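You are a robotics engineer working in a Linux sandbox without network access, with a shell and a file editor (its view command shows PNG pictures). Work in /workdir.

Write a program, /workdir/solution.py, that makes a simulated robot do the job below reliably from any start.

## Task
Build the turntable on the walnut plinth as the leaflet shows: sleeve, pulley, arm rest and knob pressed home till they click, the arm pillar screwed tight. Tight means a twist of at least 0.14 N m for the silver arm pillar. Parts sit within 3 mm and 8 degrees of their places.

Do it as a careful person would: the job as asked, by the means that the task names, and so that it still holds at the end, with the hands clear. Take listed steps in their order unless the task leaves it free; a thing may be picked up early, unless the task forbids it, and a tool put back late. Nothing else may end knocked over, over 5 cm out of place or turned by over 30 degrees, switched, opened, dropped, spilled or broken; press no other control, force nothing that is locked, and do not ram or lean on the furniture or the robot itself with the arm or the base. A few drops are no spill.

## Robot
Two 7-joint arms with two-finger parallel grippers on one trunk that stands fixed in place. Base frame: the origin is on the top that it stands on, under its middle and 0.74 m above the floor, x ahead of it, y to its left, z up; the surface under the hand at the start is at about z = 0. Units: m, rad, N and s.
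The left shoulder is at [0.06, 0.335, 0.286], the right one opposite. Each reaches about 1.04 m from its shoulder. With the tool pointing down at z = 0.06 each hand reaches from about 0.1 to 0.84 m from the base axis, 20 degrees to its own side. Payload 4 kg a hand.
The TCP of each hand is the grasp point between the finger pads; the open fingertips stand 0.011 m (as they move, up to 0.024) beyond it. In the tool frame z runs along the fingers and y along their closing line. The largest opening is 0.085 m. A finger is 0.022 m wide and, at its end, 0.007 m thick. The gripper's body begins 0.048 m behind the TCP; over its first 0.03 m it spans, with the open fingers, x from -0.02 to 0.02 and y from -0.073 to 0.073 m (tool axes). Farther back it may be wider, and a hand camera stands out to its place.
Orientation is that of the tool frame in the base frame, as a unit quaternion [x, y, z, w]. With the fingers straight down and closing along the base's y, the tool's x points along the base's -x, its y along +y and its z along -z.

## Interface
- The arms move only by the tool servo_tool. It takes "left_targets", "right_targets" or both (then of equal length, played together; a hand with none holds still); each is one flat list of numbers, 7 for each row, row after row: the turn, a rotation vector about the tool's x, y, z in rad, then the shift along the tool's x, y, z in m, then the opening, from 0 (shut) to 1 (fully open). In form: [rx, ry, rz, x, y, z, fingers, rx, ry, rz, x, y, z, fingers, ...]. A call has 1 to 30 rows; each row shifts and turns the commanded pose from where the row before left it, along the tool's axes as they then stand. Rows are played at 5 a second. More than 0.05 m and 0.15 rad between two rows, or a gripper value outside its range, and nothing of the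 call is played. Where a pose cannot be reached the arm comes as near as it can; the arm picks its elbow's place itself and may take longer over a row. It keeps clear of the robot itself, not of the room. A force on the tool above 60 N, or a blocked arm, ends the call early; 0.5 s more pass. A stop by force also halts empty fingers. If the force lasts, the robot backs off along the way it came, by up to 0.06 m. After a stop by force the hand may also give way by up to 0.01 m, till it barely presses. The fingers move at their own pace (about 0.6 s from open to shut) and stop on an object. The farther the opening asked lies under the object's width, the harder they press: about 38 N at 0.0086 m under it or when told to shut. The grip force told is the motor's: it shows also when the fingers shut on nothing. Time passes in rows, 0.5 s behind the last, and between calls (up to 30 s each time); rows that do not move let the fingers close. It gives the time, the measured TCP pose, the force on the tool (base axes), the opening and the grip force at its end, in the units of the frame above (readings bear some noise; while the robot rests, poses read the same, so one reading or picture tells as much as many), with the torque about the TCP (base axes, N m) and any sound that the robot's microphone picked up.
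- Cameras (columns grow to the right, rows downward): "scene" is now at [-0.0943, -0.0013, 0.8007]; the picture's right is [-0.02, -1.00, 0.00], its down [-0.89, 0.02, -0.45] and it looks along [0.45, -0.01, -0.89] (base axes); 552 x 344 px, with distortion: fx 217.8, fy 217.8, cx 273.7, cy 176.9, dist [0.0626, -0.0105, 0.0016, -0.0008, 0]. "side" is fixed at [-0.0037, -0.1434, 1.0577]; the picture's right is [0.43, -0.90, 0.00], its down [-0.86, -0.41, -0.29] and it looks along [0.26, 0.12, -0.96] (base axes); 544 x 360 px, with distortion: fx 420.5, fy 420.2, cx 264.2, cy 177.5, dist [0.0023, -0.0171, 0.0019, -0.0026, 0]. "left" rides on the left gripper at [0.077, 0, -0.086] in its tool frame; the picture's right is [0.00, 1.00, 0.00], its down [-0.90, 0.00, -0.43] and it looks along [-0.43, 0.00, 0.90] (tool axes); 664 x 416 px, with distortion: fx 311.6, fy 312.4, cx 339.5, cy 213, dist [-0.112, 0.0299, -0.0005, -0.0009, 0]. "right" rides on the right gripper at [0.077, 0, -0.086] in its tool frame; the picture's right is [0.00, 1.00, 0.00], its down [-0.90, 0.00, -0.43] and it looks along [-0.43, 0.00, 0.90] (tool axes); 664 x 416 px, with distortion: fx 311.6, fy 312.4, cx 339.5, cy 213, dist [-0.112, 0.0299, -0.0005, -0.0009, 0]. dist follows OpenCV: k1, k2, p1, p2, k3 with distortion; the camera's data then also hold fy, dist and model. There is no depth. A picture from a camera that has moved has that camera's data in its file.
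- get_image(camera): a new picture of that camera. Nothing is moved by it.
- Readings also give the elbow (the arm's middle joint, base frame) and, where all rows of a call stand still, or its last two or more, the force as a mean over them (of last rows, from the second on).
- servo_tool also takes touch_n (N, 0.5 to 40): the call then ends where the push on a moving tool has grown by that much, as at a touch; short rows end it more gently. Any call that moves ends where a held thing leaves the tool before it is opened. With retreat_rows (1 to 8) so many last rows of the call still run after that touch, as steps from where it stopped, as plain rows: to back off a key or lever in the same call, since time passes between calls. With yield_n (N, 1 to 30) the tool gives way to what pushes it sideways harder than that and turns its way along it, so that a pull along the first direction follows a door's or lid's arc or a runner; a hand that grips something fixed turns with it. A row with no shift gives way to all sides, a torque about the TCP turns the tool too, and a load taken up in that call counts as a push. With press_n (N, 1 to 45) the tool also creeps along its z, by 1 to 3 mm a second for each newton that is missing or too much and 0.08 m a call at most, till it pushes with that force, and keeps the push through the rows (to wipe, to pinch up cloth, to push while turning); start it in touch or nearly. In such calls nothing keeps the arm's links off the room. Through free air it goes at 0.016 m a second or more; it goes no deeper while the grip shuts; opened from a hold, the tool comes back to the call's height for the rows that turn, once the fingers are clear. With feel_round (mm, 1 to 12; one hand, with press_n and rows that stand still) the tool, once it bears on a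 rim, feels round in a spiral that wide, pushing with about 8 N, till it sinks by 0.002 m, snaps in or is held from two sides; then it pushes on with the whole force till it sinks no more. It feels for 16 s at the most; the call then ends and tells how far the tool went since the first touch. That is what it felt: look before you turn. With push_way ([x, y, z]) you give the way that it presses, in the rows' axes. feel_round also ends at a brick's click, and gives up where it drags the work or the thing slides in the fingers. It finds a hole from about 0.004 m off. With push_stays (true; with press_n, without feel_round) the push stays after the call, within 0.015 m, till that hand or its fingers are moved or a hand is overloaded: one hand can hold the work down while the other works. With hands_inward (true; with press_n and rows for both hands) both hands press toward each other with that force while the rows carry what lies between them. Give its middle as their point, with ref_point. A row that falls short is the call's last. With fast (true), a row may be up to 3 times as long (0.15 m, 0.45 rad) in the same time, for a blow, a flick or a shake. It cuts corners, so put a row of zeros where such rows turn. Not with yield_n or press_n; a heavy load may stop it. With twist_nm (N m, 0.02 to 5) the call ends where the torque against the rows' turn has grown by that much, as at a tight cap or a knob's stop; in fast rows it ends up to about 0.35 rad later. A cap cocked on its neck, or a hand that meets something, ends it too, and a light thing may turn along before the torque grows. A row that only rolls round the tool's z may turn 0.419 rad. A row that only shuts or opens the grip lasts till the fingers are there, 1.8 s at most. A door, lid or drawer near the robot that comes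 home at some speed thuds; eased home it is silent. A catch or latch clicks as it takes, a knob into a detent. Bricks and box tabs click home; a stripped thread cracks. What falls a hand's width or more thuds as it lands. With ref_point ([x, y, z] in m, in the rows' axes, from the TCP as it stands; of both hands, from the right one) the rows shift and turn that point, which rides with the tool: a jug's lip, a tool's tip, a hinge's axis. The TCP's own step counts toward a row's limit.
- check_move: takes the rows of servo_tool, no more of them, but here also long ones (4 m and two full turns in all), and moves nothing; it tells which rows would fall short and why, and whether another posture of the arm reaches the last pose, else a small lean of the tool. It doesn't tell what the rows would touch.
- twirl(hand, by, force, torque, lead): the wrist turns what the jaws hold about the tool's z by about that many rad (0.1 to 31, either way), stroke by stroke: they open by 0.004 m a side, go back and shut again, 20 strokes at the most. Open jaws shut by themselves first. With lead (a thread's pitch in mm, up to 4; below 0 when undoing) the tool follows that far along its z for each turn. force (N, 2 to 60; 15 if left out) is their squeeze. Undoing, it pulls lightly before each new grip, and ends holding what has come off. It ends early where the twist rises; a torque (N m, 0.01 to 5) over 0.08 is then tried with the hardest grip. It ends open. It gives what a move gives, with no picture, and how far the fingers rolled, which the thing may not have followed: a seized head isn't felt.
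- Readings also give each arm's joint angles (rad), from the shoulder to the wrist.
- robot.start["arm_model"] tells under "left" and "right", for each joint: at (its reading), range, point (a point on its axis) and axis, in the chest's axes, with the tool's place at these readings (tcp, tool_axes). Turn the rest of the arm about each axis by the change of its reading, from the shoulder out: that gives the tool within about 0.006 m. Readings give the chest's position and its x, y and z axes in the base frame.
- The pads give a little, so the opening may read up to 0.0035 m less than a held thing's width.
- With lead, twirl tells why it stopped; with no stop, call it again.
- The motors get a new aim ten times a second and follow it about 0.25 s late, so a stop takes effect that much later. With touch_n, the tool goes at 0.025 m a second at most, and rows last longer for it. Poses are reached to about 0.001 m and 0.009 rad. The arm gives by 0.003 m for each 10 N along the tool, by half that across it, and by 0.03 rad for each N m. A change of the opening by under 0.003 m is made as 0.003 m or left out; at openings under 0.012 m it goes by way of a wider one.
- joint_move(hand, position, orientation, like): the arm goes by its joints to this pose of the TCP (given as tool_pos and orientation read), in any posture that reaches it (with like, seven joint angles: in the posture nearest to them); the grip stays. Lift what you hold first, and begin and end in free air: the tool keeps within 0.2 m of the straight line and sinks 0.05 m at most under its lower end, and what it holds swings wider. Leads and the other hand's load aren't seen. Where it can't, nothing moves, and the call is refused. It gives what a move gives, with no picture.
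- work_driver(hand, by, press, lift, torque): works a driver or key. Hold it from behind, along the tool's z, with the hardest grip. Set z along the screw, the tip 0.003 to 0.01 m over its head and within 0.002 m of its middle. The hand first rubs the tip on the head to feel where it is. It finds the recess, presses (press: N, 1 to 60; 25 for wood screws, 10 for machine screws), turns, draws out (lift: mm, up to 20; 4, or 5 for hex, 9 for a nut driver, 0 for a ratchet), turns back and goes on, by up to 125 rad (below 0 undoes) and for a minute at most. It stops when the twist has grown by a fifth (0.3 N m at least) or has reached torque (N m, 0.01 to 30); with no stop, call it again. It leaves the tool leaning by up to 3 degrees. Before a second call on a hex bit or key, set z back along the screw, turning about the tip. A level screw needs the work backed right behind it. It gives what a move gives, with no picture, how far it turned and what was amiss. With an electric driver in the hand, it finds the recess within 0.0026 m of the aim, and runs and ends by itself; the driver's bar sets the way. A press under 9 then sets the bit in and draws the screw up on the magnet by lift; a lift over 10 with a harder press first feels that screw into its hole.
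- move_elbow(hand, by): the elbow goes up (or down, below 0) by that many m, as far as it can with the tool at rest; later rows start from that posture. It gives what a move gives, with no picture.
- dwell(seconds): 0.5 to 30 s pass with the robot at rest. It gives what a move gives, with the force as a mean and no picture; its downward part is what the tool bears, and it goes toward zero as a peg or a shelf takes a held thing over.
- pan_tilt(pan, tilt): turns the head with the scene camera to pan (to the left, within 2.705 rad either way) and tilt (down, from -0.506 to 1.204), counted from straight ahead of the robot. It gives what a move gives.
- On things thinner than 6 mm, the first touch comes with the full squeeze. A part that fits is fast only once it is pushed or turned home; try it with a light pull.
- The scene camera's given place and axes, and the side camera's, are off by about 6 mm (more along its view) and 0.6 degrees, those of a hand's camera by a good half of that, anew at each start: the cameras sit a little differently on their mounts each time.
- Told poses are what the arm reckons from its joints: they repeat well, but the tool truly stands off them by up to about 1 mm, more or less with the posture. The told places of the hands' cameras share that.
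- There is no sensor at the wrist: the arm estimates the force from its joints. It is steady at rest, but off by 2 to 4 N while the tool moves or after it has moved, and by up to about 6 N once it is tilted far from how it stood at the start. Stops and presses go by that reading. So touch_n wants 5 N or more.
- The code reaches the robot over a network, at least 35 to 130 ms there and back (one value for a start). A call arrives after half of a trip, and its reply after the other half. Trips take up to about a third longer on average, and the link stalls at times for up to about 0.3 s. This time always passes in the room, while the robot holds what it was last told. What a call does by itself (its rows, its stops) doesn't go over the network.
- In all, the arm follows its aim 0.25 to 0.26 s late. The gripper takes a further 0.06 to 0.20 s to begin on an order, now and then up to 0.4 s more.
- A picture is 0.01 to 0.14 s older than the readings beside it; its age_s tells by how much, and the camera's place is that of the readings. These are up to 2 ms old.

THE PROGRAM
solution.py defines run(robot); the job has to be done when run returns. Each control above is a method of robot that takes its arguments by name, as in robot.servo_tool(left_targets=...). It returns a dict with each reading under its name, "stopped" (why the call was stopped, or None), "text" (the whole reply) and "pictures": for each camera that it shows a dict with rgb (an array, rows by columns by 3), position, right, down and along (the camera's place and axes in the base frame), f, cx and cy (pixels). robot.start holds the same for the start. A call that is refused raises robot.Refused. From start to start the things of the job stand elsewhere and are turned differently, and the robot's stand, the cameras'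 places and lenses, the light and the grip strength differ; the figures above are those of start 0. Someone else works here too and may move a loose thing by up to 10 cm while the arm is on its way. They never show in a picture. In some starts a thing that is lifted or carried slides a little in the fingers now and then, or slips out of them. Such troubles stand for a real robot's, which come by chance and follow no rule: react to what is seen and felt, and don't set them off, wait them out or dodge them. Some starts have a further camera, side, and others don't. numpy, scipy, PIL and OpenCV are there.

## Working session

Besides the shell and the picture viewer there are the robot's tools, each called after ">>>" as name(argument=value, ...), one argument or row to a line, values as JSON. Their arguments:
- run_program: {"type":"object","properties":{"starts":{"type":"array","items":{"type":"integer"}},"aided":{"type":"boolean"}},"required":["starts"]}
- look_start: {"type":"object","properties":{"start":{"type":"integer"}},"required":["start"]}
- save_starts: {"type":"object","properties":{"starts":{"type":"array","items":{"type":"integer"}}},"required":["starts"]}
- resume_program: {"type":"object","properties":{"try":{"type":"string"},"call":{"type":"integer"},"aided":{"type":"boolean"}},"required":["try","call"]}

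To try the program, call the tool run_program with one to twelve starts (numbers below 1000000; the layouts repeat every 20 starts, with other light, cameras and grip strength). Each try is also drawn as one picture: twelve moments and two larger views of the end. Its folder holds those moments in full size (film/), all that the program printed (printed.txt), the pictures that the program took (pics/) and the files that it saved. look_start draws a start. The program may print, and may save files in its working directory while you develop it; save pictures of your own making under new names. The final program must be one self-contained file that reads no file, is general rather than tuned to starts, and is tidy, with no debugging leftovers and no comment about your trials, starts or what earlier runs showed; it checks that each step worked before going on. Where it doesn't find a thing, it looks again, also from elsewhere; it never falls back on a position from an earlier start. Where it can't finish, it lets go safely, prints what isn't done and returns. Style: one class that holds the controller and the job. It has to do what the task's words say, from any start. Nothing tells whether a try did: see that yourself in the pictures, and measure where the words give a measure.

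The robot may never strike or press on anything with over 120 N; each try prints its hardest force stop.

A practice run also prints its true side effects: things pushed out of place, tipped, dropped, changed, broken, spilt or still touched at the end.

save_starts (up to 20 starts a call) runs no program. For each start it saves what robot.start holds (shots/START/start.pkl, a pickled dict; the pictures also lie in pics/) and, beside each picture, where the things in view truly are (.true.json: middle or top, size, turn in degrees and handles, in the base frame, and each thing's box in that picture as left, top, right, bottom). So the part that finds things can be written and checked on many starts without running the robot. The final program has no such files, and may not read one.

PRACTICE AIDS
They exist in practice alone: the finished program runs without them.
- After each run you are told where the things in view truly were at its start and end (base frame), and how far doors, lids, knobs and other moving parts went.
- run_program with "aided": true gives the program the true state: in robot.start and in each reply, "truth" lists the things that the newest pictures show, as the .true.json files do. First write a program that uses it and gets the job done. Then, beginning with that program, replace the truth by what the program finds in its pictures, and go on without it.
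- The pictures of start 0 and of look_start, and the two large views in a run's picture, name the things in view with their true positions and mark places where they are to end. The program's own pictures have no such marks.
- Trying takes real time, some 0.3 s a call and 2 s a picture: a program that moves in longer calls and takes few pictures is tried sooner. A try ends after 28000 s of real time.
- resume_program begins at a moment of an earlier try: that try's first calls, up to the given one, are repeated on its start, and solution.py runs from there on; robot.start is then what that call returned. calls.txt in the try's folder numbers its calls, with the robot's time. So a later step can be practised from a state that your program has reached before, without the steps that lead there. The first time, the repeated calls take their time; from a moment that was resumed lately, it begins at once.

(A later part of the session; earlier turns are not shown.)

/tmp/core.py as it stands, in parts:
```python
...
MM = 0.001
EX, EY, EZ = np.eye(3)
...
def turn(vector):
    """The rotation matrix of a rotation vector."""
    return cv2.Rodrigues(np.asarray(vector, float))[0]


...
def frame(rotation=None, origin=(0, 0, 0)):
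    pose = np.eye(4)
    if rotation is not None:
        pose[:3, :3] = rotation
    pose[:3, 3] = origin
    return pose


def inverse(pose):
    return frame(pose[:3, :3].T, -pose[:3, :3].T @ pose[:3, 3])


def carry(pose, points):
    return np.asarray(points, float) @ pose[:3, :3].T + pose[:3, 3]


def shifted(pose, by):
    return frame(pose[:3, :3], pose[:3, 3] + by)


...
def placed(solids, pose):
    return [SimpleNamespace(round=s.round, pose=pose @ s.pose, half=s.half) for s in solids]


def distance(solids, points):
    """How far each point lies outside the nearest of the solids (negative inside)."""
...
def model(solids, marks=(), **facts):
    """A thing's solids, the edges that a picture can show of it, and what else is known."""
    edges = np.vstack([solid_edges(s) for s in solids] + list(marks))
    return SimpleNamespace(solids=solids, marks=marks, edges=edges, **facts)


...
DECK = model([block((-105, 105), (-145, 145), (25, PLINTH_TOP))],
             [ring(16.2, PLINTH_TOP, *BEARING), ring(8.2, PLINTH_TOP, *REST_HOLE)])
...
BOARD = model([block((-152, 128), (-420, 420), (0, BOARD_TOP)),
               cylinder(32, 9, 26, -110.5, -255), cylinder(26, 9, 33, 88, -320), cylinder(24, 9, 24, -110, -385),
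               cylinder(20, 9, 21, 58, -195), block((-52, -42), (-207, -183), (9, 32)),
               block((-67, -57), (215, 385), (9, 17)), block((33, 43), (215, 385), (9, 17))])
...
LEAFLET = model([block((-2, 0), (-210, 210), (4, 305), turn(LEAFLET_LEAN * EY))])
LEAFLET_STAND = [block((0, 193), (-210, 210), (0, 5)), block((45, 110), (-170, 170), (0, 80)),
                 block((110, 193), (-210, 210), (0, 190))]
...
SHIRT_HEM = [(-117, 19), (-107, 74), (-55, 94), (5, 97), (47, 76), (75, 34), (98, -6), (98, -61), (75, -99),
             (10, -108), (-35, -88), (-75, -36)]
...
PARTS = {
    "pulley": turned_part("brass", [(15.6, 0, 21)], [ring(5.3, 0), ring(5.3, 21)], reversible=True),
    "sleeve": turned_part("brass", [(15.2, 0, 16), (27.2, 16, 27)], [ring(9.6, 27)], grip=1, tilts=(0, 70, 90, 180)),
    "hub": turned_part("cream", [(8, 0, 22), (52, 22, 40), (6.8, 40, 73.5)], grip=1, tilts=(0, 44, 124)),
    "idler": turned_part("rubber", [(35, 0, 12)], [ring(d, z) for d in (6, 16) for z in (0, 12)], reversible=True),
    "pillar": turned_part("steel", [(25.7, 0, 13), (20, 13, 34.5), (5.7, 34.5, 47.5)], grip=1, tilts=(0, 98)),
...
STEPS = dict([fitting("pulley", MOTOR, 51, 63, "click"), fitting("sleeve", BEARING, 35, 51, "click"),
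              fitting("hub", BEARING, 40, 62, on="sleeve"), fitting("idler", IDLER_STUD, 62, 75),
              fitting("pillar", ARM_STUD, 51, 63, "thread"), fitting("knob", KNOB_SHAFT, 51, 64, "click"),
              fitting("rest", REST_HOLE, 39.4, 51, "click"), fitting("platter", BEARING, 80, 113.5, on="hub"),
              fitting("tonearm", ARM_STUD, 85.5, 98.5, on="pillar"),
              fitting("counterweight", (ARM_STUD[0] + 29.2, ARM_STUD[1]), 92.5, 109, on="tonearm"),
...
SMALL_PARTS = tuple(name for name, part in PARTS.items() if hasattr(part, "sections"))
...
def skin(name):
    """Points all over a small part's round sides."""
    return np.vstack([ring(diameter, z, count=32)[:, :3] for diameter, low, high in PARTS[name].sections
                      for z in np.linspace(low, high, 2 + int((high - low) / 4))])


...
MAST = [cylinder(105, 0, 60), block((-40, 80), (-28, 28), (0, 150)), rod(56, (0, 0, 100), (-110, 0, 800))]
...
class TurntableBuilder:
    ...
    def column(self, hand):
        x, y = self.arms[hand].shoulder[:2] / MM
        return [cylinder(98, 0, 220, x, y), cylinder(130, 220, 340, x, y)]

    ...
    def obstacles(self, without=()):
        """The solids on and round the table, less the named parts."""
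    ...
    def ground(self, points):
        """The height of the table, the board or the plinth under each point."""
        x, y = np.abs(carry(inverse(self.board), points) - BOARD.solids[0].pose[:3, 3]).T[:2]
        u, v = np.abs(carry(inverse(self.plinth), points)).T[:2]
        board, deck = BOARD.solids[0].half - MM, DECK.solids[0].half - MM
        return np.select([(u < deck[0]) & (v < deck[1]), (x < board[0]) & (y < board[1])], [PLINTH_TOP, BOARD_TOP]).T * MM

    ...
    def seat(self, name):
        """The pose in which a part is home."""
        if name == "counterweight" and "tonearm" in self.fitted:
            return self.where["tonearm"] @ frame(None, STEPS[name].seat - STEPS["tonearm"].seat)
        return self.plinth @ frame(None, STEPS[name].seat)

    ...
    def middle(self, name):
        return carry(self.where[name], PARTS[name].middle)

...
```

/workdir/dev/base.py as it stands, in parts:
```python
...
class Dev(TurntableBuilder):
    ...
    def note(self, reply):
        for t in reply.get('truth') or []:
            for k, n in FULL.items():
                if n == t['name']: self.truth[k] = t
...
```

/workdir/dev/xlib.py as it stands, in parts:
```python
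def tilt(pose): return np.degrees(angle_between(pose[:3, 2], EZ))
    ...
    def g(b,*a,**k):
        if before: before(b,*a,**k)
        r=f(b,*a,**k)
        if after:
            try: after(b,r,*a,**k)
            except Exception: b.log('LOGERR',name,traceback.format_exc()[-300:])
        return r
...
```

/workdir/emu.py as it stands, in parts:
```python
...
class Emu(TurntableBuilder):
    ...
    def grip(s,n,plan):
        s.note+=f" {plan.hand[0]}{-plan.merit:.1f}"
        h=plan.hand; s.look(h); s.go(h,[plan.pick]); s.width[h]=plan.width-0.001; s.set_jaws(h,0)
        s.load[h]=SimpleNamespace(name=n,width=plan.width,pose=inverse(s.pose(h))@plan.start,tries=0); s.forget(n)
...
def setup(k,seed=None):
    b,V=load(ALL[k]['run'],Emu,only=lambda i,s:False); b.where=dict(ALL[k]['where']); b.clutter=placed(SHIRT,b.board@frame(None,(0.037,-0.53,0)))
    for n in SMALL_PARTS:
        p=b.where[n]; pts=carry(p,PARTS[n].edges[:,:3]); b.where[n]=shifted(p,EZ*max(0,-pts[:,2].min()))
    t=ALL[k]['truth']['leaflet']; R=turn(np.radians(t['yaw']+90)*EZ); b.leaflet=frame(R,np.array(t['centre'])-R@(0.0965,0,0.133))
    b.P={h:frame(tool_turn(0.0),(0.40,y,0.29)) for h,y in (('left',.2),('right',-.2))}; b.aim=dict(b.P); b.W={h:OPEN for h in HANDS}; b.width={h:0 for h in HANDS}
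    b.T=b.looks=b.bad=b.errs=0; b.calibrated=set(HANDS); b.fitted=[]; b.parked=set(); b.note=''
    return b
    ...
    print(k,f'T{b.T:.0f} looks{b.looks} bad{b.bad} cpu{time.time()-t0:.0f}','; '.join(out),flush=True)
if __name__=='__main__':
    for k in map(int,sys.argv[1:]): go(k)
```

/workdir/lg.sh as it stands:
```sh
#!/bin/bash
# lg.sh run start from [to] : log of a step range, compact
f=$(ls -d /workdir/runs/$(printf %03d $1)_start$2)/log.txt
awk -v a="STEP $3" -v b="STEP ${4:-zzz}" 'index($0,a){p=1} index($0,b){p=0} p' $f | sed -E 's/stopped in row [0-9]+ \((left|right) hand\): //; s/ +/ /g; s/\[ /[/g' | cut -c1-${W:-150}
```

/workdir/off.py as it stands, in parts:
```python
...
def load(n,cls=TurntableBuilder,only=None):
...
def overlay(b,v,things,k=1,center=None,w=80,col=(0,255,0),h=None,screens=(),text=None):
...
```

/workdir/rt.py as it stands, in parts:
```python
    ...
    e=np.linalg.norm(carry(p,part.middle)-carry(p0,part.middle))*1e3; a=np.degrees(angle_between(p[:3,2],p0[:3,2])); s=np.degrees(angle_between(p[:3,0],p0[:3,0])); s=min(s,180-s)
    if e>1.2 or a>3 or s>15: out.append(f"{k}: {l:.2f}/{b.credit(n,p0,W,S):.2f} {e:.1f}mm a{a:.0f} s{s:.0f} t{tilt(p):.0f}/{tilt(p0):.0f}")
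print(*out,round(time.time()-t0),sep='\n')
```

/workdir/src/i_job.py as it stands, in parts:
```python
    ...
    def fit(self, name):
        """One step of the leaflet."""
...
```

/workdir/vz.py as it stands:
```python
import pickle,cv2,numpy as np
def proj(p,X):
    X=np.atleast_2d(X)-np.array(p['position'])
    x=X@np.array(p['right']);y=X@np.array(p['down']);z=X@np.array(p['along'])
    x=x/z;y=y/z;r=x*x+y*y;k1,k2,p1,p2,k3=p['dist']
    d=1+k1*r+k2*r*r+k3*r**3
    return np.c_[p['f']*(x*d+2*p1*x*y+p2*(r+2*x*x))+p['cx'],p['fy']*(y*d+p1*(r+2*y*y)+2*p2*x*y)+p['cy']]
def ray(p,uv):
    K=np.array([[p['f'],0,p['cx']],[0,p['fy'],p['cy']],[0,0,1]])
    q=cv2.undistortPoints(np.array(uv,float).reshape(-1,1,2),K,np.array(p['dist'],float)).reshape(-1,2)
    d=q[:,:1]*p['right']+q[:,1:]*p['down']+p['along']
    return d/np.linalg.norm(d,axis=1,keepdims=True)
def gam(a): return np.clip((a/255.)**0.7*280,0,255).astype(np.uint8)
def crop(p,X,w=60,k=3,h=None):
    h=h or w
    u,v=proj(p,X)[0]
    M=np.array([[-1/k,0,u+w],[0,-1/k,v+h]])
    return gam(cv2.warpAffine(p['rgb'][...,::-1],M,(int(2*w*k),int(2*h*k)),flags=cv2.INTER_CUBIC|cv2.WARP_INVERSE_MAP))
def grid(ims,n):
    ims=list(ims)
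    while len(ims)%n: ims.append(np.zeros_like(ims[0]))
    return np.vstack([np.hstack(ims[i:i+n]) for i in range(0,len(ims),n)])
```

>>> run_program(
  starts=[40,41,43,51],
  aided=true,
)

```text
start 40: the program ran to its end; ended at 930 s after 523 calls; force stops 0; side effects: none; picture: runs/021_start40/film.png
truly, at the start (base frame, m): walnut plinth middle [0.347, 0.08, 0.042], turned -90.0 degrees; rubber idler wheel middle [0.363, -0.302, 0.015], turned -78.0 degrees; brass counterweight middle [0.086, -0.139, 0.006], turned -73.0 degrees; yellow singles adapter middle [0.422, -0.188, 0.014], turned -131.0 degrees; black record weight middle [0.546, -0.18, 0.014], turned -45.0 degrees; cream drive hub middle [0.46, -0.289, 0.046], turned -136.0 degrees; spoked platter middle [0.335, 0.38, 0.022], turned -90.0 degrees; tonearm middle [0.349, -0.115, 0.033], turned -90.0 degrees; brass bearing sleeve middle [0.178, 0.029, 0.014], turned 92.0 degrees; brass motor pulley middle [0.273, -0.292, 0.017], turned -88.0 degrees; black arm rest middle [0.239, -0.376, 0.008], turned 38.0 degrees; teal speed knob middle [0.146, -0.106, 0.009], turned -118.0 degrees; silver arm pillar middle [0.3, -0.24, 0.033], turned -90.0 degrees; turntable leaflet middle [0.613, 0.087, 0.133], turned -92.0 degrees; turntable project board middle [0.335, 0.08, 0.017], turned -90.0 degrees; yellow t-shirt middle [0.384, -0.45, 0.035], its own corners (two of the hem, then the upper outer ends) [[0.303, -0.445, 0.002], [0.379, -0.427, 0.001], [0.4, -0.548, 0.001], [0.323, -0.377, 0.003]], the middle of its top edge [0.476, -0.503, 0.002], 17% lying open
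truly, at the end (base frame, m): walnut plinth middle [0.347, 0.08, 0.042], turned -90.0 degrees; rubber idler wheel middle [0.382, 0.143, 0.068], turned -33.0 degrees; brass counterweight middle [0.433, -0.033, 0.098], turned -29.0 degrees; yellow singles adapter middle [0.356, 0.107, 0.095], turned -115.0 degrees; black record weight middle [0.355, 0.107, 0.114], turned -30.0 degrees; cream drive hub middle [0.355, 0.107, 0.077], turned -92.0 degrees; spoked platter middle [0.356, 0.107, 0.085], turned -90.0 degrees; tonearm middle [0.349, -0.032, 0.097], turned -91.0 degrees; brass bearing sleeve middle [0.355, 0.107, 0.049], turned 123.0 degrees; brass motor pulley middle [0.398, 0.164, 0.062], turned 140.0 degrees; black arm rest middle [0.317, -0.032, 0.07], turned 90.0 degrees; teal speed knob middle [0.267, 0.2, 0.06], turned -118.0 degrees; silver arm pillar middle [0.405, -0.032, 0.075], turned -72.0 degrees; yellow t-shirt middle [0.384, -0.45, 0.035], its own corners (two of the hem, then the upper outer ends) [[0.303, -0.445, 0.002], [0.379, -0.427, 0.001], [0.4, -0.548, 0.001], [0.323, -0.377, 0.003]], the middle of its top edge [0.476, -0.503, 0.002], 17% lying open; green shorts middle [0.364, 0.614, 0.033], its own corners (two of the hem, then the upper outer ends) [[0.354, 0.568, 0.001], [0.484, 0.577, 0.001], [0.483, 0.682, 0.006], [0.334, 0.707, 0.002]], the middle of its top edge [0.44, 0.634, 0.001], 18% lying open
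truly, parts that move: filament dryer power switch slides from 0 (shut) to 14 (open) mm: 0 at the start, 0 to 0 on the way, 0 at the end; filament printer bed slides from 0 (shut) to 130 (open) mm: 0 at the start, 0 to 0 on the way, 0 at the end
The turntable is built.

start 41: the program ran to its end; ended at 943 s after 545 calls; force stops 0; side effects: none; picture: runs/021_start41/film.png
truly, at the start (base frame, m): walnut plinth middle [0.297, -0.02, 0.042], turned -90.0 degrees; rubber idler wheel middle [0.025, -0.447, 0.006], turned -13.0 degrees; brass counterweight middle [0.313, -0.259, 0.015], turned -43.0 degrees; yellow singles adapter middle [0.395, -0.228, 0.014], turned -33.0 degrees; black record weight middle [0.32, -0.405, 0.023], turned -90.0 degrees; cream drive hub middle [0.45, -0.341, 0.037], turned -141.0 degrees; spoked platter middle [0.285, 0.28, 0.022], turned -90.0 degrees; tonearm middle [0.299, -0.215, 0.033], turned -90.0 degrees; brass bearing sleeve middle [0.155, -0.311, 0.023], turned 100.0 degrees; brass motor pulley middle [0.373, -0.429, 0.017], turned -114.0 degrees; teal speed knob middle [0.125, -0.206, 0.012], turned 93.0 degrees; silver arm pillar middle [0.25, -0.34, 0.033], turned -90.0 degrees; turntable leaflet middle [0.544, -0.007, 0.133], turned -91.0 degrees; yellow t-shirt middle [0.334, -0.55, 0.035], its own corners (two of the hem, then the upper outer ends) [[0.253, -0.545, 0.002], [0.329, -0.527, 0.001], [0.35, -0.648, 0.001], [0.273, -0.477, 0.003]], the middle of its top edge [0.426, -0.603, 0.002], 17% lying open; turntable project board middle [0.285, -0.02, 0.017], turned -90.0 degrees; ten millimeter bolt middle [0.763, -0.001, 0.088], turned 70.0 degrees
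truly, at the end (base frame, m): walnut plinth middle [0.297, -0.02, 0.042], turned -90.0 degrees; rubber idler wheel middle [0.332, 0.043, 0.068], turned 137.0 degrees; brass counterweight middle [0.384, -0.133, 0.098], turned -24.0 degrees; yellow singles adapter middle [0.306, 0.007, 0.095], turned -33.0 degrees; black record weight middle [0.306, 0.007, 0.114], turned -105.0 degrees; cream drive hub middle [0.306, 0.007, 0.077], turned -81.0 degrees; spoked platter middle [0.306, 0.007, 0.085], turned -90.0 degrees; tonearm middle [0.299, -0.132, 0.097], turned -90.0 degrees; brass bearing sleeve middle [0.305, 0.007, 0.049], turned 122.0 degrees; brass motor pulley middle [0.348, 0.064, 0.062], turned -157.0 degrees; black arm rest middle [0.267, -0.132, 0.07], turned 91.0 degrees; teal speed knob middle [0.217, 0.1, 0.06], turned 105.0 degrees; silver arm pillar middle [0.355, -0.132, 0.075], turned -76.0 degrees; green shorts middle [0.314, 0.514, 0.033], its own corners (two of the hem, then the upper outer ends) [[0.304, 0.468, 0.001], [0.434, 0.477, 0.001], [0.433, 0.582, 0.006], [0.284, 0.607, 0.002]], the middle of its top edge [0.39, 0.534, 0.001], 18% lying open; yellow t-shirt middle [0.334, -0.55, 0.035], its own corners (two of the hem, then the upper outer ends) [[0.253, -0.545, 0.002], [0.329, -0.527, 0.001], [0.35, -0.648, 0.001], [0.273, -0.477, 0.003]], the middle of its top edge [0.426, -0.603, 0.002], 17% lying open
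truly, parts that move: filament printer bed slides from 0 (shut) to 130 (open) mm: 0 at the start, 0 to 0 on the way, 0 at the end; filament printer power switch slides from 0 (shut) to 14 (open) mm: 0 at the start, 0 to 0 on the way, 0 at the end; filament printer start key slides from 0 (shut) to 3 (open) mm: -0 at the start, -0 to -0 on the way, -0 at the end; filament printer print head slides from 0 (shut) to 200 (open) mm: 0 at the start, 0 to 0 on the way, 0 at the end
The turntable is built.

start 43: the program ran to its end; ended at 825 s after 496 calls; force stops 0; side effects: none; picture: runs/021_start43/film.png
truly, at the start (base frame, m): walnut plinth middle [0.347, 0.08, 0.042], turned -90.0 degrees; rubber idler wheel middle [0.221, -0.348, 0.012], turned 55.0 degrees; brass counterweight middle [0.268, -0.197, 0.015], turned 107.0 degrees; yellow singles adapter middle [0.519, -0.155, 0.005], turned -87.0 degrees; black record weight middle [0.37, -0.305, 0.023], turned -90.0 degrees; cream drive hub middle [0.355, -0.238, 0.046], turned 80.0 degrees; spoked platter middle [0.335, 0.38, 0.022], turned -90.0 degrees; tonearm middle [0.349, -0.115, 0.033], turned -90.0 degrees; brass bearing sleeve middle [0.157, -0.141, 0.014], turned -115.0 degrees; brass motor pulley middle [0.164, -0.334, 0.008], turned -76.0 degrees; black arm rest middle [0.433, -0.314, 0.017], turned -106.0 degrees; teal speed knob middle [0.221, -0.127, 0.018], turned -160.0 degrees; silver arm pillar middle [0.3, -0.24, 0.033], turned -90.0 degrees; turntable project board middle [0.335, 0.08, 0.017], turned -90.0 degrees; turntable leaflet middle [0.6, 0.111, 0.133], turned -93.0 degrees; yellow t-shirt middle [0.384, -0.45, 0.035], its own corners (two of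 the hem, then the upper outer ends) [[0.303, -0.445, 0.002], [0.379, -0.427, 0.001], [0.4, -0.548, 0.001], [0.323, -0.377, 0.003]], the middle of its top edge [0.476, -0.503, 0.002], 17% lying open
truly, at the end (base frame, m): walnut plinth middle [0.347, 0.08, 0.042], turned -90.0 degrees; rubber idler wheel middle [0.382, 0.143, 0.068], turned 28.0 degrees; brass counterweight middle [0.433, -0.033, 0.098], turned 136.0 degrees; yellow singles adapter middle [0.356, 0.107, 0.095], turned -74.0 degrees; black record weight middle [0.355, 0.107, 0.114], turned -54.0 degrees; cream drive hub middle [0.355, 0.107, 0.077], turned 110.0 degrees; spoked platter middle [0.356, 0.106, 0.085], turned -90.0 degrees; tonearm middle [0.348, -0.032, 0.097], turned -91.0 degrees; brass bearing sleeve middle [0.355, 0.107, 0.049], turned -71.0 degrees; brass motor pulley middle [0.398, 0.164, 0.062], turned 163.0 degrees; black arm rest middle [0.317, -0.032, 0.07], turned 90.0 degrees; teal speed knob middle [0.267, 0.2, 0.06], turned 170.0 degrees; silver arm pillar middle [0.405, -0.032, 0.075], turned -75.0 degrees; yellow t-shirt middle [0.384, -0.45, 0.035], its own corners (two of the hem, then the upper outer ends) [[0.303, -0.445, 0.002], [0.379, -0.427, 0.001], [0.4, -0.548, 0.001], [0.323, -0.377, 0.003]], the middle of its top edge [0.476, -0.503, 0.002], 17% lying open; green shorts middle [0.364, 0.614, 0.033], its own corners (two of the hem, then the upper outer ends) [[0.354, 0.568, 0.001], [0.484, 0.577, 0.001], [0.483, 0.682, 0.006], [0.334, 0.707, 0.002]], the middle of its top edge [0.44, 0.634, 0.001], 18% lying open
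truly, parts that move: filament printer bed slides from 0 (shut) to 130 (open) mm: 0 at the start, 0 to 0 on the way, 0 at the end
pulley: the jaws did not get the pulley
The turntable is built.

start 51: the program ran to its end; ended at 1116 s after 570 calls; force stops 0; side effects: none; picture: runs/021_start51/film.png
truly, at the start (base frame, m): walnut plinth middle [0.297, -0.02, 0.042], turned -90.0 degrees; rubber idler wheel middle [0.072, -0.427, 0.006], turned 69.0 degrees; brass counterweight middle [0.32, -0.275, 0.015], turned -90.0 degrees; yellow singles adapter middle [0.408, -0.217, 0.014], turned -168.0 degrees; black record weight middle [0.186, -0.366, 0.023], turned 32.0 degrees; cream drive hub middle [0.473, -0.294, 0.037], turned 117.0 degrees; spoked platter middle [0.285, 0.28, 0.022], turned -90.0 degrees; tonearm middle [0.299, -0.215, 0.033], turned -90.0 degrees; brass bearing sleeve middle [0.107, -0.245, 0.014], turned 42.0 degrees; brass motor pulley middle [0.451, -0.141, 0.008], turned -10.0 degrees; black arm rest middle [0.412, -0.404, 0.017], turned -20.0 degrees; teal speed knob middle [0.276, -0.29, 0.018], turned -80.0 degrees; silver arm pillar middle [0.25, -0.34, 0.033], turned -90.0 degrees; turntable leaflet middle [0.56, -0.007, 0.133], turned -92.0 degrees; turntable project board middle [0.285, -0.02, 0.017], turned -90.0 degrees; yellow t-shirt middle [0.334, -0.55, 0.035], its own corners (two of the hem, then the upper outer ends) [[0.253, -0.545, 0.002], [0.329, -0.527, 0.001], [0.35, -0.648, 0.001], [0.273, -0.477, 0.003]], the middle of its top edge [0.426, -0.603, 0.002], 17% lying open
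truly, at the end (base frame, m): walnut plinth middle [0.297, -0.02, 0.042], turned -90.0 degrees; rubber idler wheel middle [0.332, 0.043, 0.068], turned -156.0 degrees; brass counterweight middle [0.32, -0.275, 0.015], turned -90.0 degrees; yellow singles adapter middle [0.408, -0.217, 0.014], turned -168.0 degrees; black record weight middle [0.186, -0.366, 0.023], turned 32.0 degrees; cream drive hub middle [0.305, 0.007, 0.077], turned 160.0 degrees; spoked platter middle [0.285, 0.28, 0.022], turned -90.0 degrees; tonearm middle [0.299, -0.215, 0.033], turned -90.0 degrees; brass bearing sleeve middle [0.305, 0.007, 0.049], turned 72.0 degrees; brass motor pulley middle [0.348, 0.064, 0.062], turned 30.0 degrees; black arm rest middle [0.393, -0.474, 0.01], turned -3.0 degrees; teal speed knob middle [0.217, 0.1, 0.06], turned -35.0 degrees; silver arm pillar middle [0.355, -0.132, 0.075], turned -72.0 degrees; green shorts middle [0.314, 0.514, 0.033], its own corners (two of the hem, then the upper outer ends) [[0.304, 0.468, 0.001], [0.434, 0.477, 0.001], [0.433, 0.582, 0.006], [0.284, 0.607, 0.002]], the middle of its top edge [0.39, 0.534, 0.001], 18% lying open; yellow t-shirt middle [0.334, -0.55, 0.035], its own corners (two of the hem, then the upper outer ends) [[0.253, -0.545, 0.002], [0.329, -0.527, 0.001], [0.35, -0.648, 0.001], [0.273, -0.477, 0.003]], the middle of its top edge [0.426, -0.603, 0.002], 17% lying open
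truly, parts that move: filament printer start key slides from 0 (shut) to 3 (open) mm: -0 at the start, -0 to -0 on the way, -0 at the end; filament printer bed slides from 0 (shut) to 130 (open) mm: 0 at the start, 0 to 0 on the way, 0 at the end; filament printer print head slides from 0 (shut) to 200 (open) mm: 0 at the start, 0 to 0 on the way, 0 at the end; filament printer power switch slides from 0 (shut) to 14 (open) mm: 0 at the start, 0 to 0 on the way, 0 at the end
pulley: the pulley slipped out of the fingers
rest: the rest slipped out of the fingers
rest: no hand can bring the rest to its place
rest: no hand can bring the rest to its place
rest: no hand can bring the rest to its place
rest: no hand can bring the rest to its place
rest: no hand can bring the rest to its place
rest: no hand can bring the rest to its place
rest: no hand can bring the rest to its place
Not done: rest, platter, tonearm, counterweight, adapter, weight (no hand can bring the rest to its place).
```

```bash
cd /workdir; for s in 40 41 43 51; do echo "-- $s"; W=110; sed -n '1,/STEP pulley/p' runs/021_start$s/log.txt | sed -E 's/^\[[0-9]+ [0-9]+s v[0-9]+\] //; s/finds //' | tr '\n' ';' | cut -c1-700; echo; tail -1 runs/021_start$s/log.txt; done; W=140 ./lg.sh 21 51 pulley sleeve; W=140 ./lg.sh 21 51 rest | head -24; W=140 ./lg.sh 21 43 pulley sleeve | head -12
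```

```text
-- 40
survey right 9;survey left 7;adapter 24 1.84/0;knob 24 1.20/1;hub 24 1.54/0;idler 24 1.57/0;platter 24 1.27/5;weight 24 0.88/0 0.35/926 0.21/61;tonearm 24 0.65/0 -0.01/370 -0.09/328;sleeve 24 1.43/1 0.36/192;counterweight 24 1.73/1;pulley 24 1.01/1 0.29/240;rest 24 0.87/1 0.20/396 0.17/1183;pillar 24 0.76/0 0.10/305 0.10/162;stock missing [];stock missing [];== STEP pulley;

[523 930s v96] real 1356
-- 41
unwind True [ 2.48 -0.37  1.76  2.03  0.02  0.98  1.39] [ 0.47  0.14  0.02  2.   -0.41  1.07  1.85];survey right 9;survey left 7;adapter 24 0.90/0 0.15/251 0.08/84;knob 24 1.12/1;hub 24 1.76/0;idler 24 1.65/0;platter 24 1.22/5;weight 24 1.13/0;tonearm 24 0.72/1 -0.02/161 -0.04/233;sleeve 24 1.20/1 0.26/167;counterweight 24 1.39/0;pulley 24 1.10/1 0.09/180 0.05/248;rest 24 0.54/1 0.21/19 0.08/397;pillar 24 0.80/0 0.01/303 0.00/466;inspect rest 0.53 err[0.3 0.  0.7] tilt99/97;inspect rest 0.58 err[ 0.   0.2 -0.3] tilt98/97;stock missing [];stock missing [];== STEP pulley;

[545 943s v99] real 1442
-- 43
survey right 9;survey left 6;adapter 23 1.97/0;knob 23 1.55/0;hub 23 1.11/0;idler 23 0.93/1 0.35/240 0.31/226;platter 23 1.17/5;weight 23 0.53/0 0.24/442 0.09/189;tonearm 23 0.68/1 0.07/247 -0.09/98;inspect weight 0.9 err[0.4 0.2 0.7] tilt2/0;sleeve 23 1.65/1;counterweight 23 0.83/0 0.34/216 0.31/125;pulley 23 1.21/1 0.36/169 0.10/188;rest 23 0.85/1 0.27/397 0.01/470;pillar 23 0.62/1 0.23/185 0.11/303;stock missing [];stock missing [];== STEP pulley;

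[496 825s v97] real 1259
-- 51
unwind True [ 2.49 -0.36  1.8   2.02  0.    0.99  1.42] [ 0.42  0.14 -0.04  1.99 -0.39  1.07  1.84];survey right 9;survey left 8;adapter 25 1.15/0;knob 25 1.27/0;hub 25 1.81/0;idler 25 1.31/0;platter 25 1.38/4;weight 25 0.96/1 0.19/341 0.14/149;tonearm 25 0.79/1 0.18/19 -0.07/160;sleeve 25 1.35/1;counterweight 25 1.45/0;pulley 25 0.88/1 0.14/190 0.11/366;rest 25 0.76/1 0.47/95 0.18/142;pillar 25 0.90/0 0.10/378 0.06/305;stock missing [];stock missing [];== STEP pulley;

[570 1116s v130] real 1580
[85 133s v25] == STEP pulley
[92 179s v27] inspect pulley 1.04 err[0. -0.5 -0.2] tilt90/90
[92 179s v27] plan pulley 0 None None None
[94 182s v27] plan pulley 32 l9.7/9>-0 [-7. 0. 21.3] 37
[95 182s v28] there pulley True 1.29 
[100 188s v28] gripped l [156.7 -111. 7.8] F [-0.6, -2.1, 1.4] w 0.0212 
[103 191s v28] NOTE servo_tool the held thing left the tool
[103 191s v28] REPORT pulley: the pulley slipped out of the fingers
[110 199s v30] plinth [-0.57 -0.73 0. ] plinth [0.38 0.71 42. ] z[9. 75.] tilt0 yaw-90.0
[110 199s v30] search ['pulley']
[120 208s v33] survey left 3
[127 224s v34] survey right 1
[127 224s v34] finds pulley 4 0.78/1 0.10/120 0.05/201
[127 224s v34] stock missing []
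[133 240s v36] inspect pulley 1.21 err[0.7 0.2 -0.2] tilt90/90
[133 240s v36] plan pulley 0 None None None
[135 245s v36] plan pulley 32 r9.7/1>-0 [-7. -0. 21.3] 37
[136 245s v37] there pulley True 0.8 
[142 251s v37] gripped r [155.6 -106.5 7.7] F [0.0, -0.1, 0.2] w 0.0212 
[146 258s v37] lower33.4/5 r [25.4 -41.1 58.6] F [0.4, 0.0, 0.0] w 0.0212 touch
[148 261s v37] put r [27.6 -28.5 129.5] F [-0.3, 0.4, -0.2] w 0.0323 
[154 264s v39] inspect pulley 0.83 err[-0.5 -0.1 -0.2] tilt90/90
[156 270s v39] plan pulley 9 r5.8/38>-52 [0. 0. 27.] 32
[157 270s v40] there pulley True 0.84 
[162 275s v40] gripped r [25.3 -41.4 58.8] F [-2.4, -0.8, -0.1] w 0.016 
[166 282s v41] drift [0.2 0.7 0.5] 0.9
[166 282s v41] inhand [-0.2 0.3 -0.1] [-0. -0.6 0.1] 0.59 err[0.1 -0.3 -0.3] tilt1/0
[170 287s v41] lower21.6/6 r [50.6 84.8 52.3] F [-0.6, -1.2, 2.1] w 0.016 touch
[174 291s v41] pressed 18 maxF 16.2 
[178 296s v41] plan pulley 6 r1.1/0>-0 [0. 0. 34.7] 0
[179 296s v42] drift [0.3 0.3 0.5] 0.65
[183 301s v42] lower19.0/6 r [51.9 84.3 97.2] F [-0.4, -0.5, 0.9] w 0.0 touch
[184 302s v42] lower7.4/8 r [52.2 84.5 97.2] F [-0.5, -1.2, 1.1] w 0.0 touch
[184 302s v42] proud pulley 0.4
[188 307s v42] NOTE servo_tool heard: snap
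[189 308s v42] pressed 50 maxF 29.8 heard: snap
[193 312s v43] drift [0.5 0.2 0.4] 0.87
[193 312s v43] there pulley True 0.99 
[193 312s v43] verify pulley [50.8 84.3 51. ] err[-0.4 -0.5 -0.5] tilt0/0
[193 312s v43] == DONE pulley pulley [51.25 84.79 62. ] z[51. 72.] tilt0 yaw30.0
[374 696s v72] == STEP rest
[386 719s v76] inspect rest 0.69 err[-0.2 -0.2 -0.3] tilt90/90
[386 719s v76] plan rest 0 None None None
[391 746s v76] plan rest 8 r8.1/0>-0 [-15.1 0. 19. ] 32
[392 746s v77] there rest True 0.69 
[397 752s v77] gripped r [127.2 -355.3 16.8] F [-1.0, 0.1, 0.0] w 0.0155 
[400 756s v77] NOTE servo_tool the held thing left the tool
[400 756s v77] REPORT rest: the rest slipped out of the fingers
[407 763s v79] plinth [0.78 0.84 0. ] plinth [-0.4 -0.13 42. ] z[9. 75.] tilt0 yaw-90.0
[407 763s v79] search ['rest']
[417 776s v82] survey right 3
[417 776s v82] finds rest 3 0.20/272 0.16/279 0.08/20
[423 797s v84] inspect rest 0.05 GONE
[429 808s v86] inspect rest -0.11 GONE
[441 834s v90] inspect rest 0.41 err[0.6 0.4 -0.3] tilt90/90
[441 834s v90] stock missing []
[453 865s v94] inspect rest 0.5 err[0.5 0.6 0.3] tilt89/90
[453 865s v94] plan rest 0 None None None
[453 865s v94] plan rest 0 None None None
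[453 865s v94] REPORT rest: no hand can bring the rest to its place
[460 882s v96] plinth [-0.22 -0.5 0. ] plinth [-0.18 0.37 42. ] z[9. 75.] tilt0 yaw-90.0
[472 904s v100] inspect rest 0.45 err[0.4 0.6 -0.2] tilt89/90
[472 904s v100] plan rest 0 None None None
[472 904s v100] plan rest 0 None None None
[84 137s v25] == STEP pulley
[90 177s v27] inspect pulley 0.76 err[1.5 0.2 1.5] tilt89/90
[91 177s v27] short left hand would fall short: row 9, 10, 11, 12, 13, 14, 15, 16, 17, 18, 19, 20, 21, 22, 23, 24, 25 (row 9: the arm would 
[91 177s v27] unwind False [1.31 1.26 0.02 0.45 -0.23 1.56 -1.02] [1.31 1.26 0.02 0.45 -0.23 1.56 -1.02]
[92 177s v27] short left hand would fall short: row 10, 11, 12, 13, 14, 15, 16, 17, 18, 19, 20, 21, 22, 23, 24, 25 (row 10: the arm would me
[92 177s v27] unwind False [1.31 1.26 0.02 0.45 -0.23 1.56 -1.02] [1.31 1.26 0.02 0.45 -0.23 1.56 -1.02]
[93 177s v27] short left hand would fall short: row 9, 10, 11, 12, 13, 14, 15, 16, 17, 18, 19, 20, 21, 22, 23, 24, 25 (row 9: the arm would 
[93 177s v27] unwind False [1.31 1.26 0.02 0.45 -0.23 1.56 -1.02] [1.31 1.26 0.02 0.45 -0.23 1.56 -1.02]
[98 191s v27] plan pulley 6 r6.2/44>-45 [0.4 -0. 26.9] 32
[99 191s v28] there pulley True 1.11 
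[104 197s v28] REPORT pulley: the jaws did not get the pulley
[111 205s v30] plinth [0.86 0.53 0. ] plinth [-0.95 -0.56 42. ] z[9. 75.] tilt0 yaw-90.0
```

View /workdir/runs/021_start51/film.png

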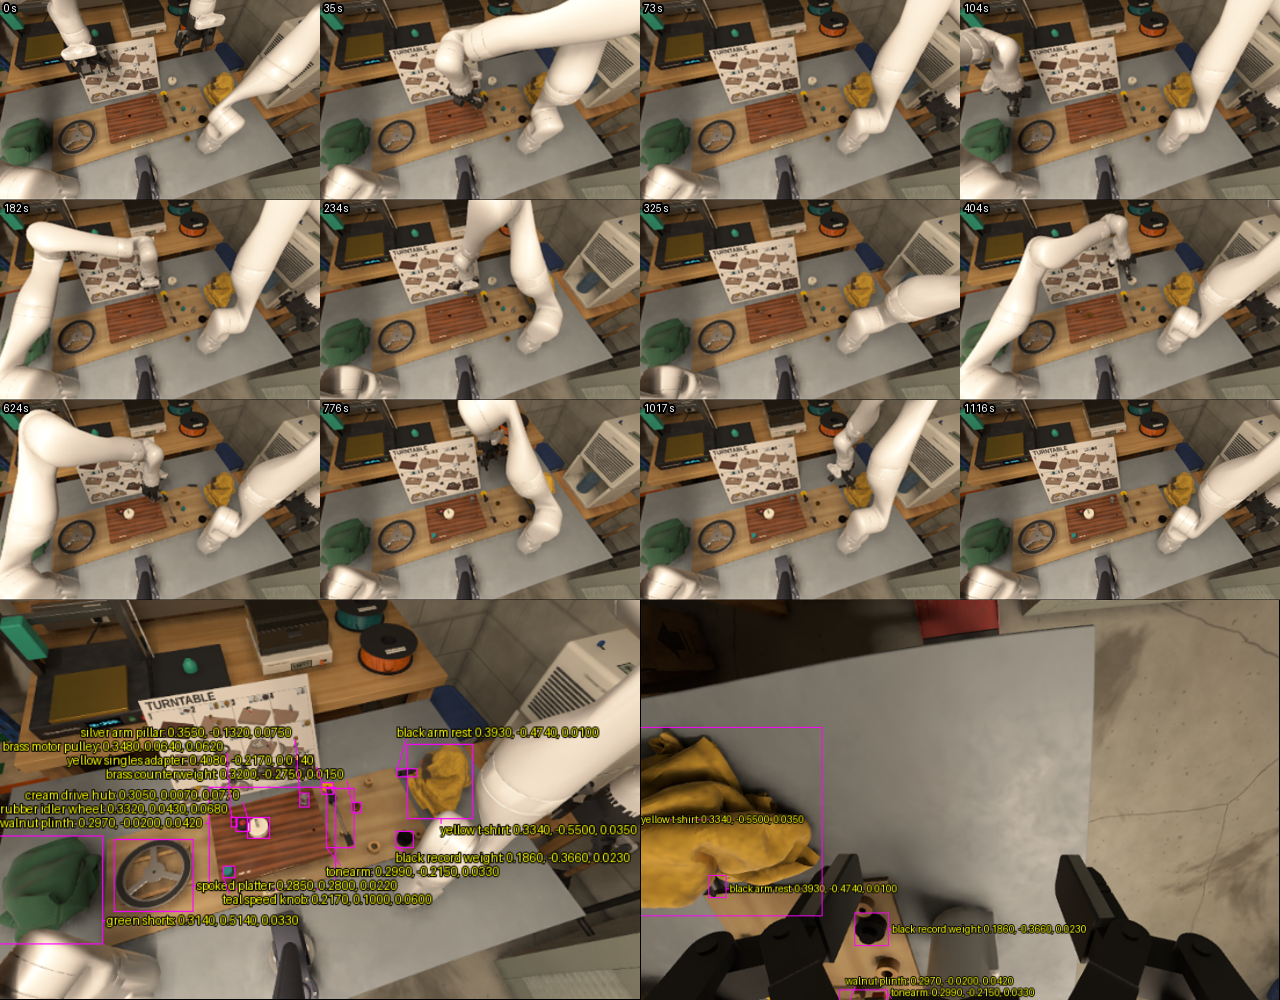

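```bash
cd /workdir; export OMP_NUM_THREADS=1 OPENBLAS_NUM_THREADS=1; W=150 ./lg.sh 21 43 pulley sleeve | sed -n 13,24p; cat > t20.py <<'E'
from off import *
ims=[]
b,V=load((21,51),only=lambda i,s:i in(90,91,92,93))
p=b.where['rest']
for v in V:
    if v: ims.append(overlay(b,v,[(PARTS['rest'],p),(model(b.clutter),np.eye(4),(0,0,255))],1.5,carry(p,PARTS['rest'].middle),100,text=str(v.id)))
b,V=load((21,43),only=lambda i,s:i in(25,26,27,28,29,30,31,32,33,34))
for i in (25,26,27,33):
    v=V[i]; ims.append(overlay(b,v,[],3,np.array(v.truth['pulley']['centre']),50,text=f"{i} {v.tag}")); print(i,v.truth['pulley']['centre'],v.truth['pulley']['tilt'])
cv2.imwrite('v/a.png',grid(ims,4))
E
python3 t20.py; cat show.py | head -20
```

```text
[111 205s v30] search ['pulley']
[121 218s v33] survey right 3
[121 218s v33] finds pulley 3 1.26/0
[121 218s v33] stock missing []
[127 227s v35] inspect pulley 1.0 err[0.1 -0.3 -0.2] tilt90/90
[132 240s v35] plan pulley 6 l5.9/45>45 [-0.4 0. 26.9] 32
[133 240s v36] there pulley True 0.98 
[137 246s v36] gripped l [-193.7 -429.7 7.8] F [1.4, -1.3, 2.5] w 0.0161 
[142 254s v37] drift [-1.5 -0.6 0. ] 0.76
[142 254s v37] inhand [-0.7 -0.3 -0. ] [0. -0.2 0. ] 0.58 err[-0.6 0.6 -0.1] tilt1/180
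[144 256s v37] MOVED rest [0. 2. 0.] 90
[146 259s v37] lower21.1/6 l [48.9 84.1 52.7] F [1.2, -0.1, 3.2] w 0.0161 touch
25 [0.164, -0.334, 0.008] 90
26 [0.164, -0.334, 0.008] 90
27 [0.164, -0.334, 0.008] 90
33 [0.158, -0.34, 0.008] 90
# show.py RUN START part:id ... (centre on truth of part; 'h' = in hand)
from off import *
import sys
ims=[]; r=None
for a in sys.argv[1:]:
    if '/' in a: r=tuple(map(int,a.split('/'))); d=pickle.load(open(rundir(r)+'/dump.pkl','rb')); b,_=load(r,only=lambda i,s:False); continue
    n,ids=a.split(':')
    for i in map(int,ids.split(',')):
        v=SimpleNamespace(**d['shots'][i]); c=carry(v.tool,(0,0,0.025)) if n=='h' else np.array(v.truth[n]['centre'])
        far=np.linalg.norm(b.camera(v)[:3,3]-c); w=(0.045 if n in('h','rest','hub') else 0.12 if n in ('tonearm','platter') else 0.028)*312/far
        im=overlay(b,v,[],150/w,c,w,text=f"{r[1]}:{i} {v.tag[:14]}"); ims.append(cv2.resize(im,(300,300)))
cv2.imwrite('v/a.png',grid(ims,min(5,len(ims))))
```

View /workdir/v/a.png

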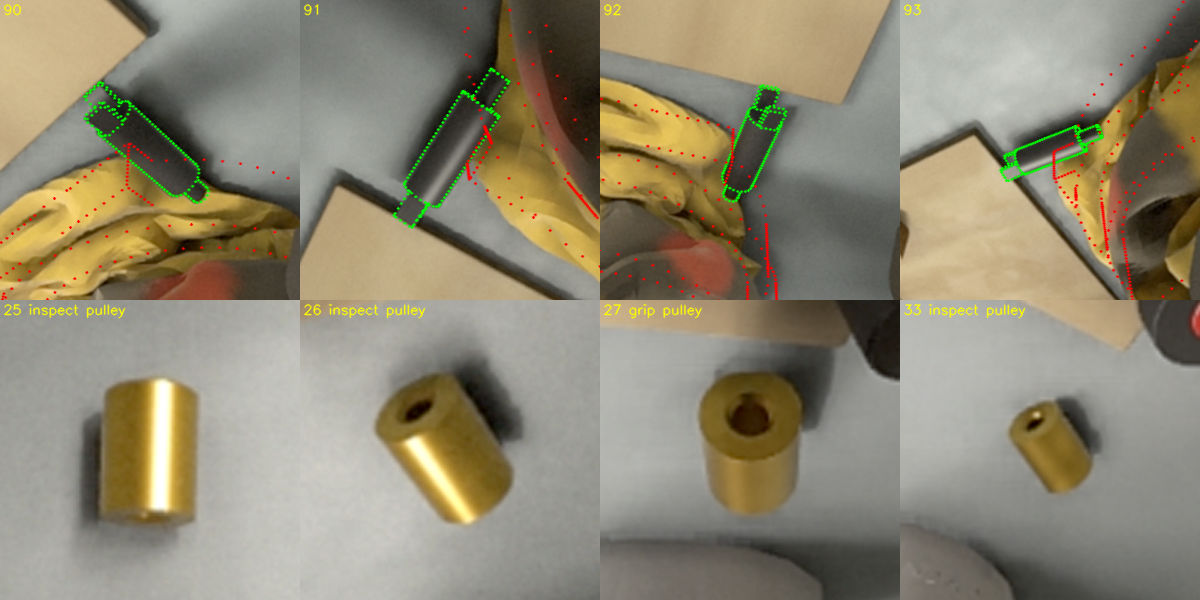

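```bash
cd /workdir; export OMP_NUM_THREADS=1 OPENBLAS_NUM_THREADS=1
cat > drop.py <<'E'
from emu import *
import cv2
def hem(b): return carry(b.board@frame(None,(0.035,-0.528,0)),np.c_[np.array(SHIRT_HEM)*0.95*MM,np.zeros(12)])[:,:2].astype(np.float32)
def sample_drop(b,n,rng):
    part=PARTS[n]; c0=b.middle(n); H=hem(b); keep=b.clutter; b.clutter=[]; S=b.obstacles([n])+MAST+b.column('left')+b.column('right'); b.clutter=keep
    while True:
        c=c0+np.r_[rng.normal(0,0.05,2),0]; R=turn(rng.uniform(0,7)*EZ)@turn(rng.choice(part.tilts)*EY)@turn(rng.uniform(0,7)*EZ*(n=='rest')*0)
        p=frame(R,c-R@part.middle); pts=carry(p,skin(n)); g=b.ground(pts)
        if np.ptp(g)>0: continue
        p=shifted(p,EZ*(g[0]-pts[:,2].min())); pts=carry(p,skin(n))
        if distance(S,pts).min()>-0.0002 and max(cv2.pointPolygonTest(H,(float(x),float(y)),True) for x,y,_ in pts[::9])<0: return p
def case(k,n,seed):
    b=setup(k); rng=np.random.default_rng([k,seed,list(STEPS).index(n)]); p=sample_drop(b,n,rng)
    for m in list(STEPS)[:list(STEPS).index(n)]: b.where[m]=b.seat(m); b.fitted.append(m)
    b.where[n]=p; return b
def near(b,n):
    pts=carry(b.where[n],skin(n)); G=dict(shirt=b.clutter,deck=placed(DECK.solids,b.plinth),collar=placed(BOARD.solids[1:],b.board),leaf=placed(LEAFLET.solids+LEAFLET_STAND,b.leaflet),robot=MAST+b.column('left')+b.column('right'),**{m:placed(PARTS[m].solids,q) for m,q in b.where.items() if m!=n})
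    if pts[:,2].min()<0.005: G['board']=placed(BOARD.solids[:1],b.board)
    return ' '.join(f"{m[:5]}{distance(s,pts).min()*1e3:.0f}" for m,s in G.items() if distance(s,pts).min()<0.025)
if __name__=='__main__':
  bad=tot=0
  for k in range(int(sys.argv[1]),20,2):
    for n in SMALL_PARTS:
        seed=int(sys.argv[2]); b=case(k,n,seed); p=b.where[n]; info=near(b,n); tot+=1
        try: b.fit(n)
        except Setback as t: bad+=1; print(k,n,f"t{tilt(p):.0f}",(carry(inverse(b.board),p[:3,3])*1e3).round()[:2],info,'|',b.note[:50],flush=True)
  print('bad',bad,'of',tot)
E
sed -i 's/for _ in range(8):\n            try/XX/' src/i_job.py; timeout 570 python3 drop.py 0 0 > /tmp/a 2>&1 & timeout 570 python3 drop.py 1 0 > /tmp/b 2>&1; wait; cat /tmp/a /tmp/b | cut -c1-130
```

```text
2 knob t180 [-402. -171.] robot18 |  !no hand can bring the knob to its place !no hand
12 adapter t0 [ 407. -326.]  |  !no hand can bring the adapter to its pla !no han
bad 2 of 100
1 sleeve t90 [-209. -231.] robot18 |  !no hand can bring the sleeve to its plac !no han
1 counterweight t90 [  -5. -163.] deck2 |  !no hand can bring the counterweight to i !no han
13 rest t90 [-230. -398.] robot6 |  views0 !no hand can bring the rest to its place v
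bad 3 of 100
```

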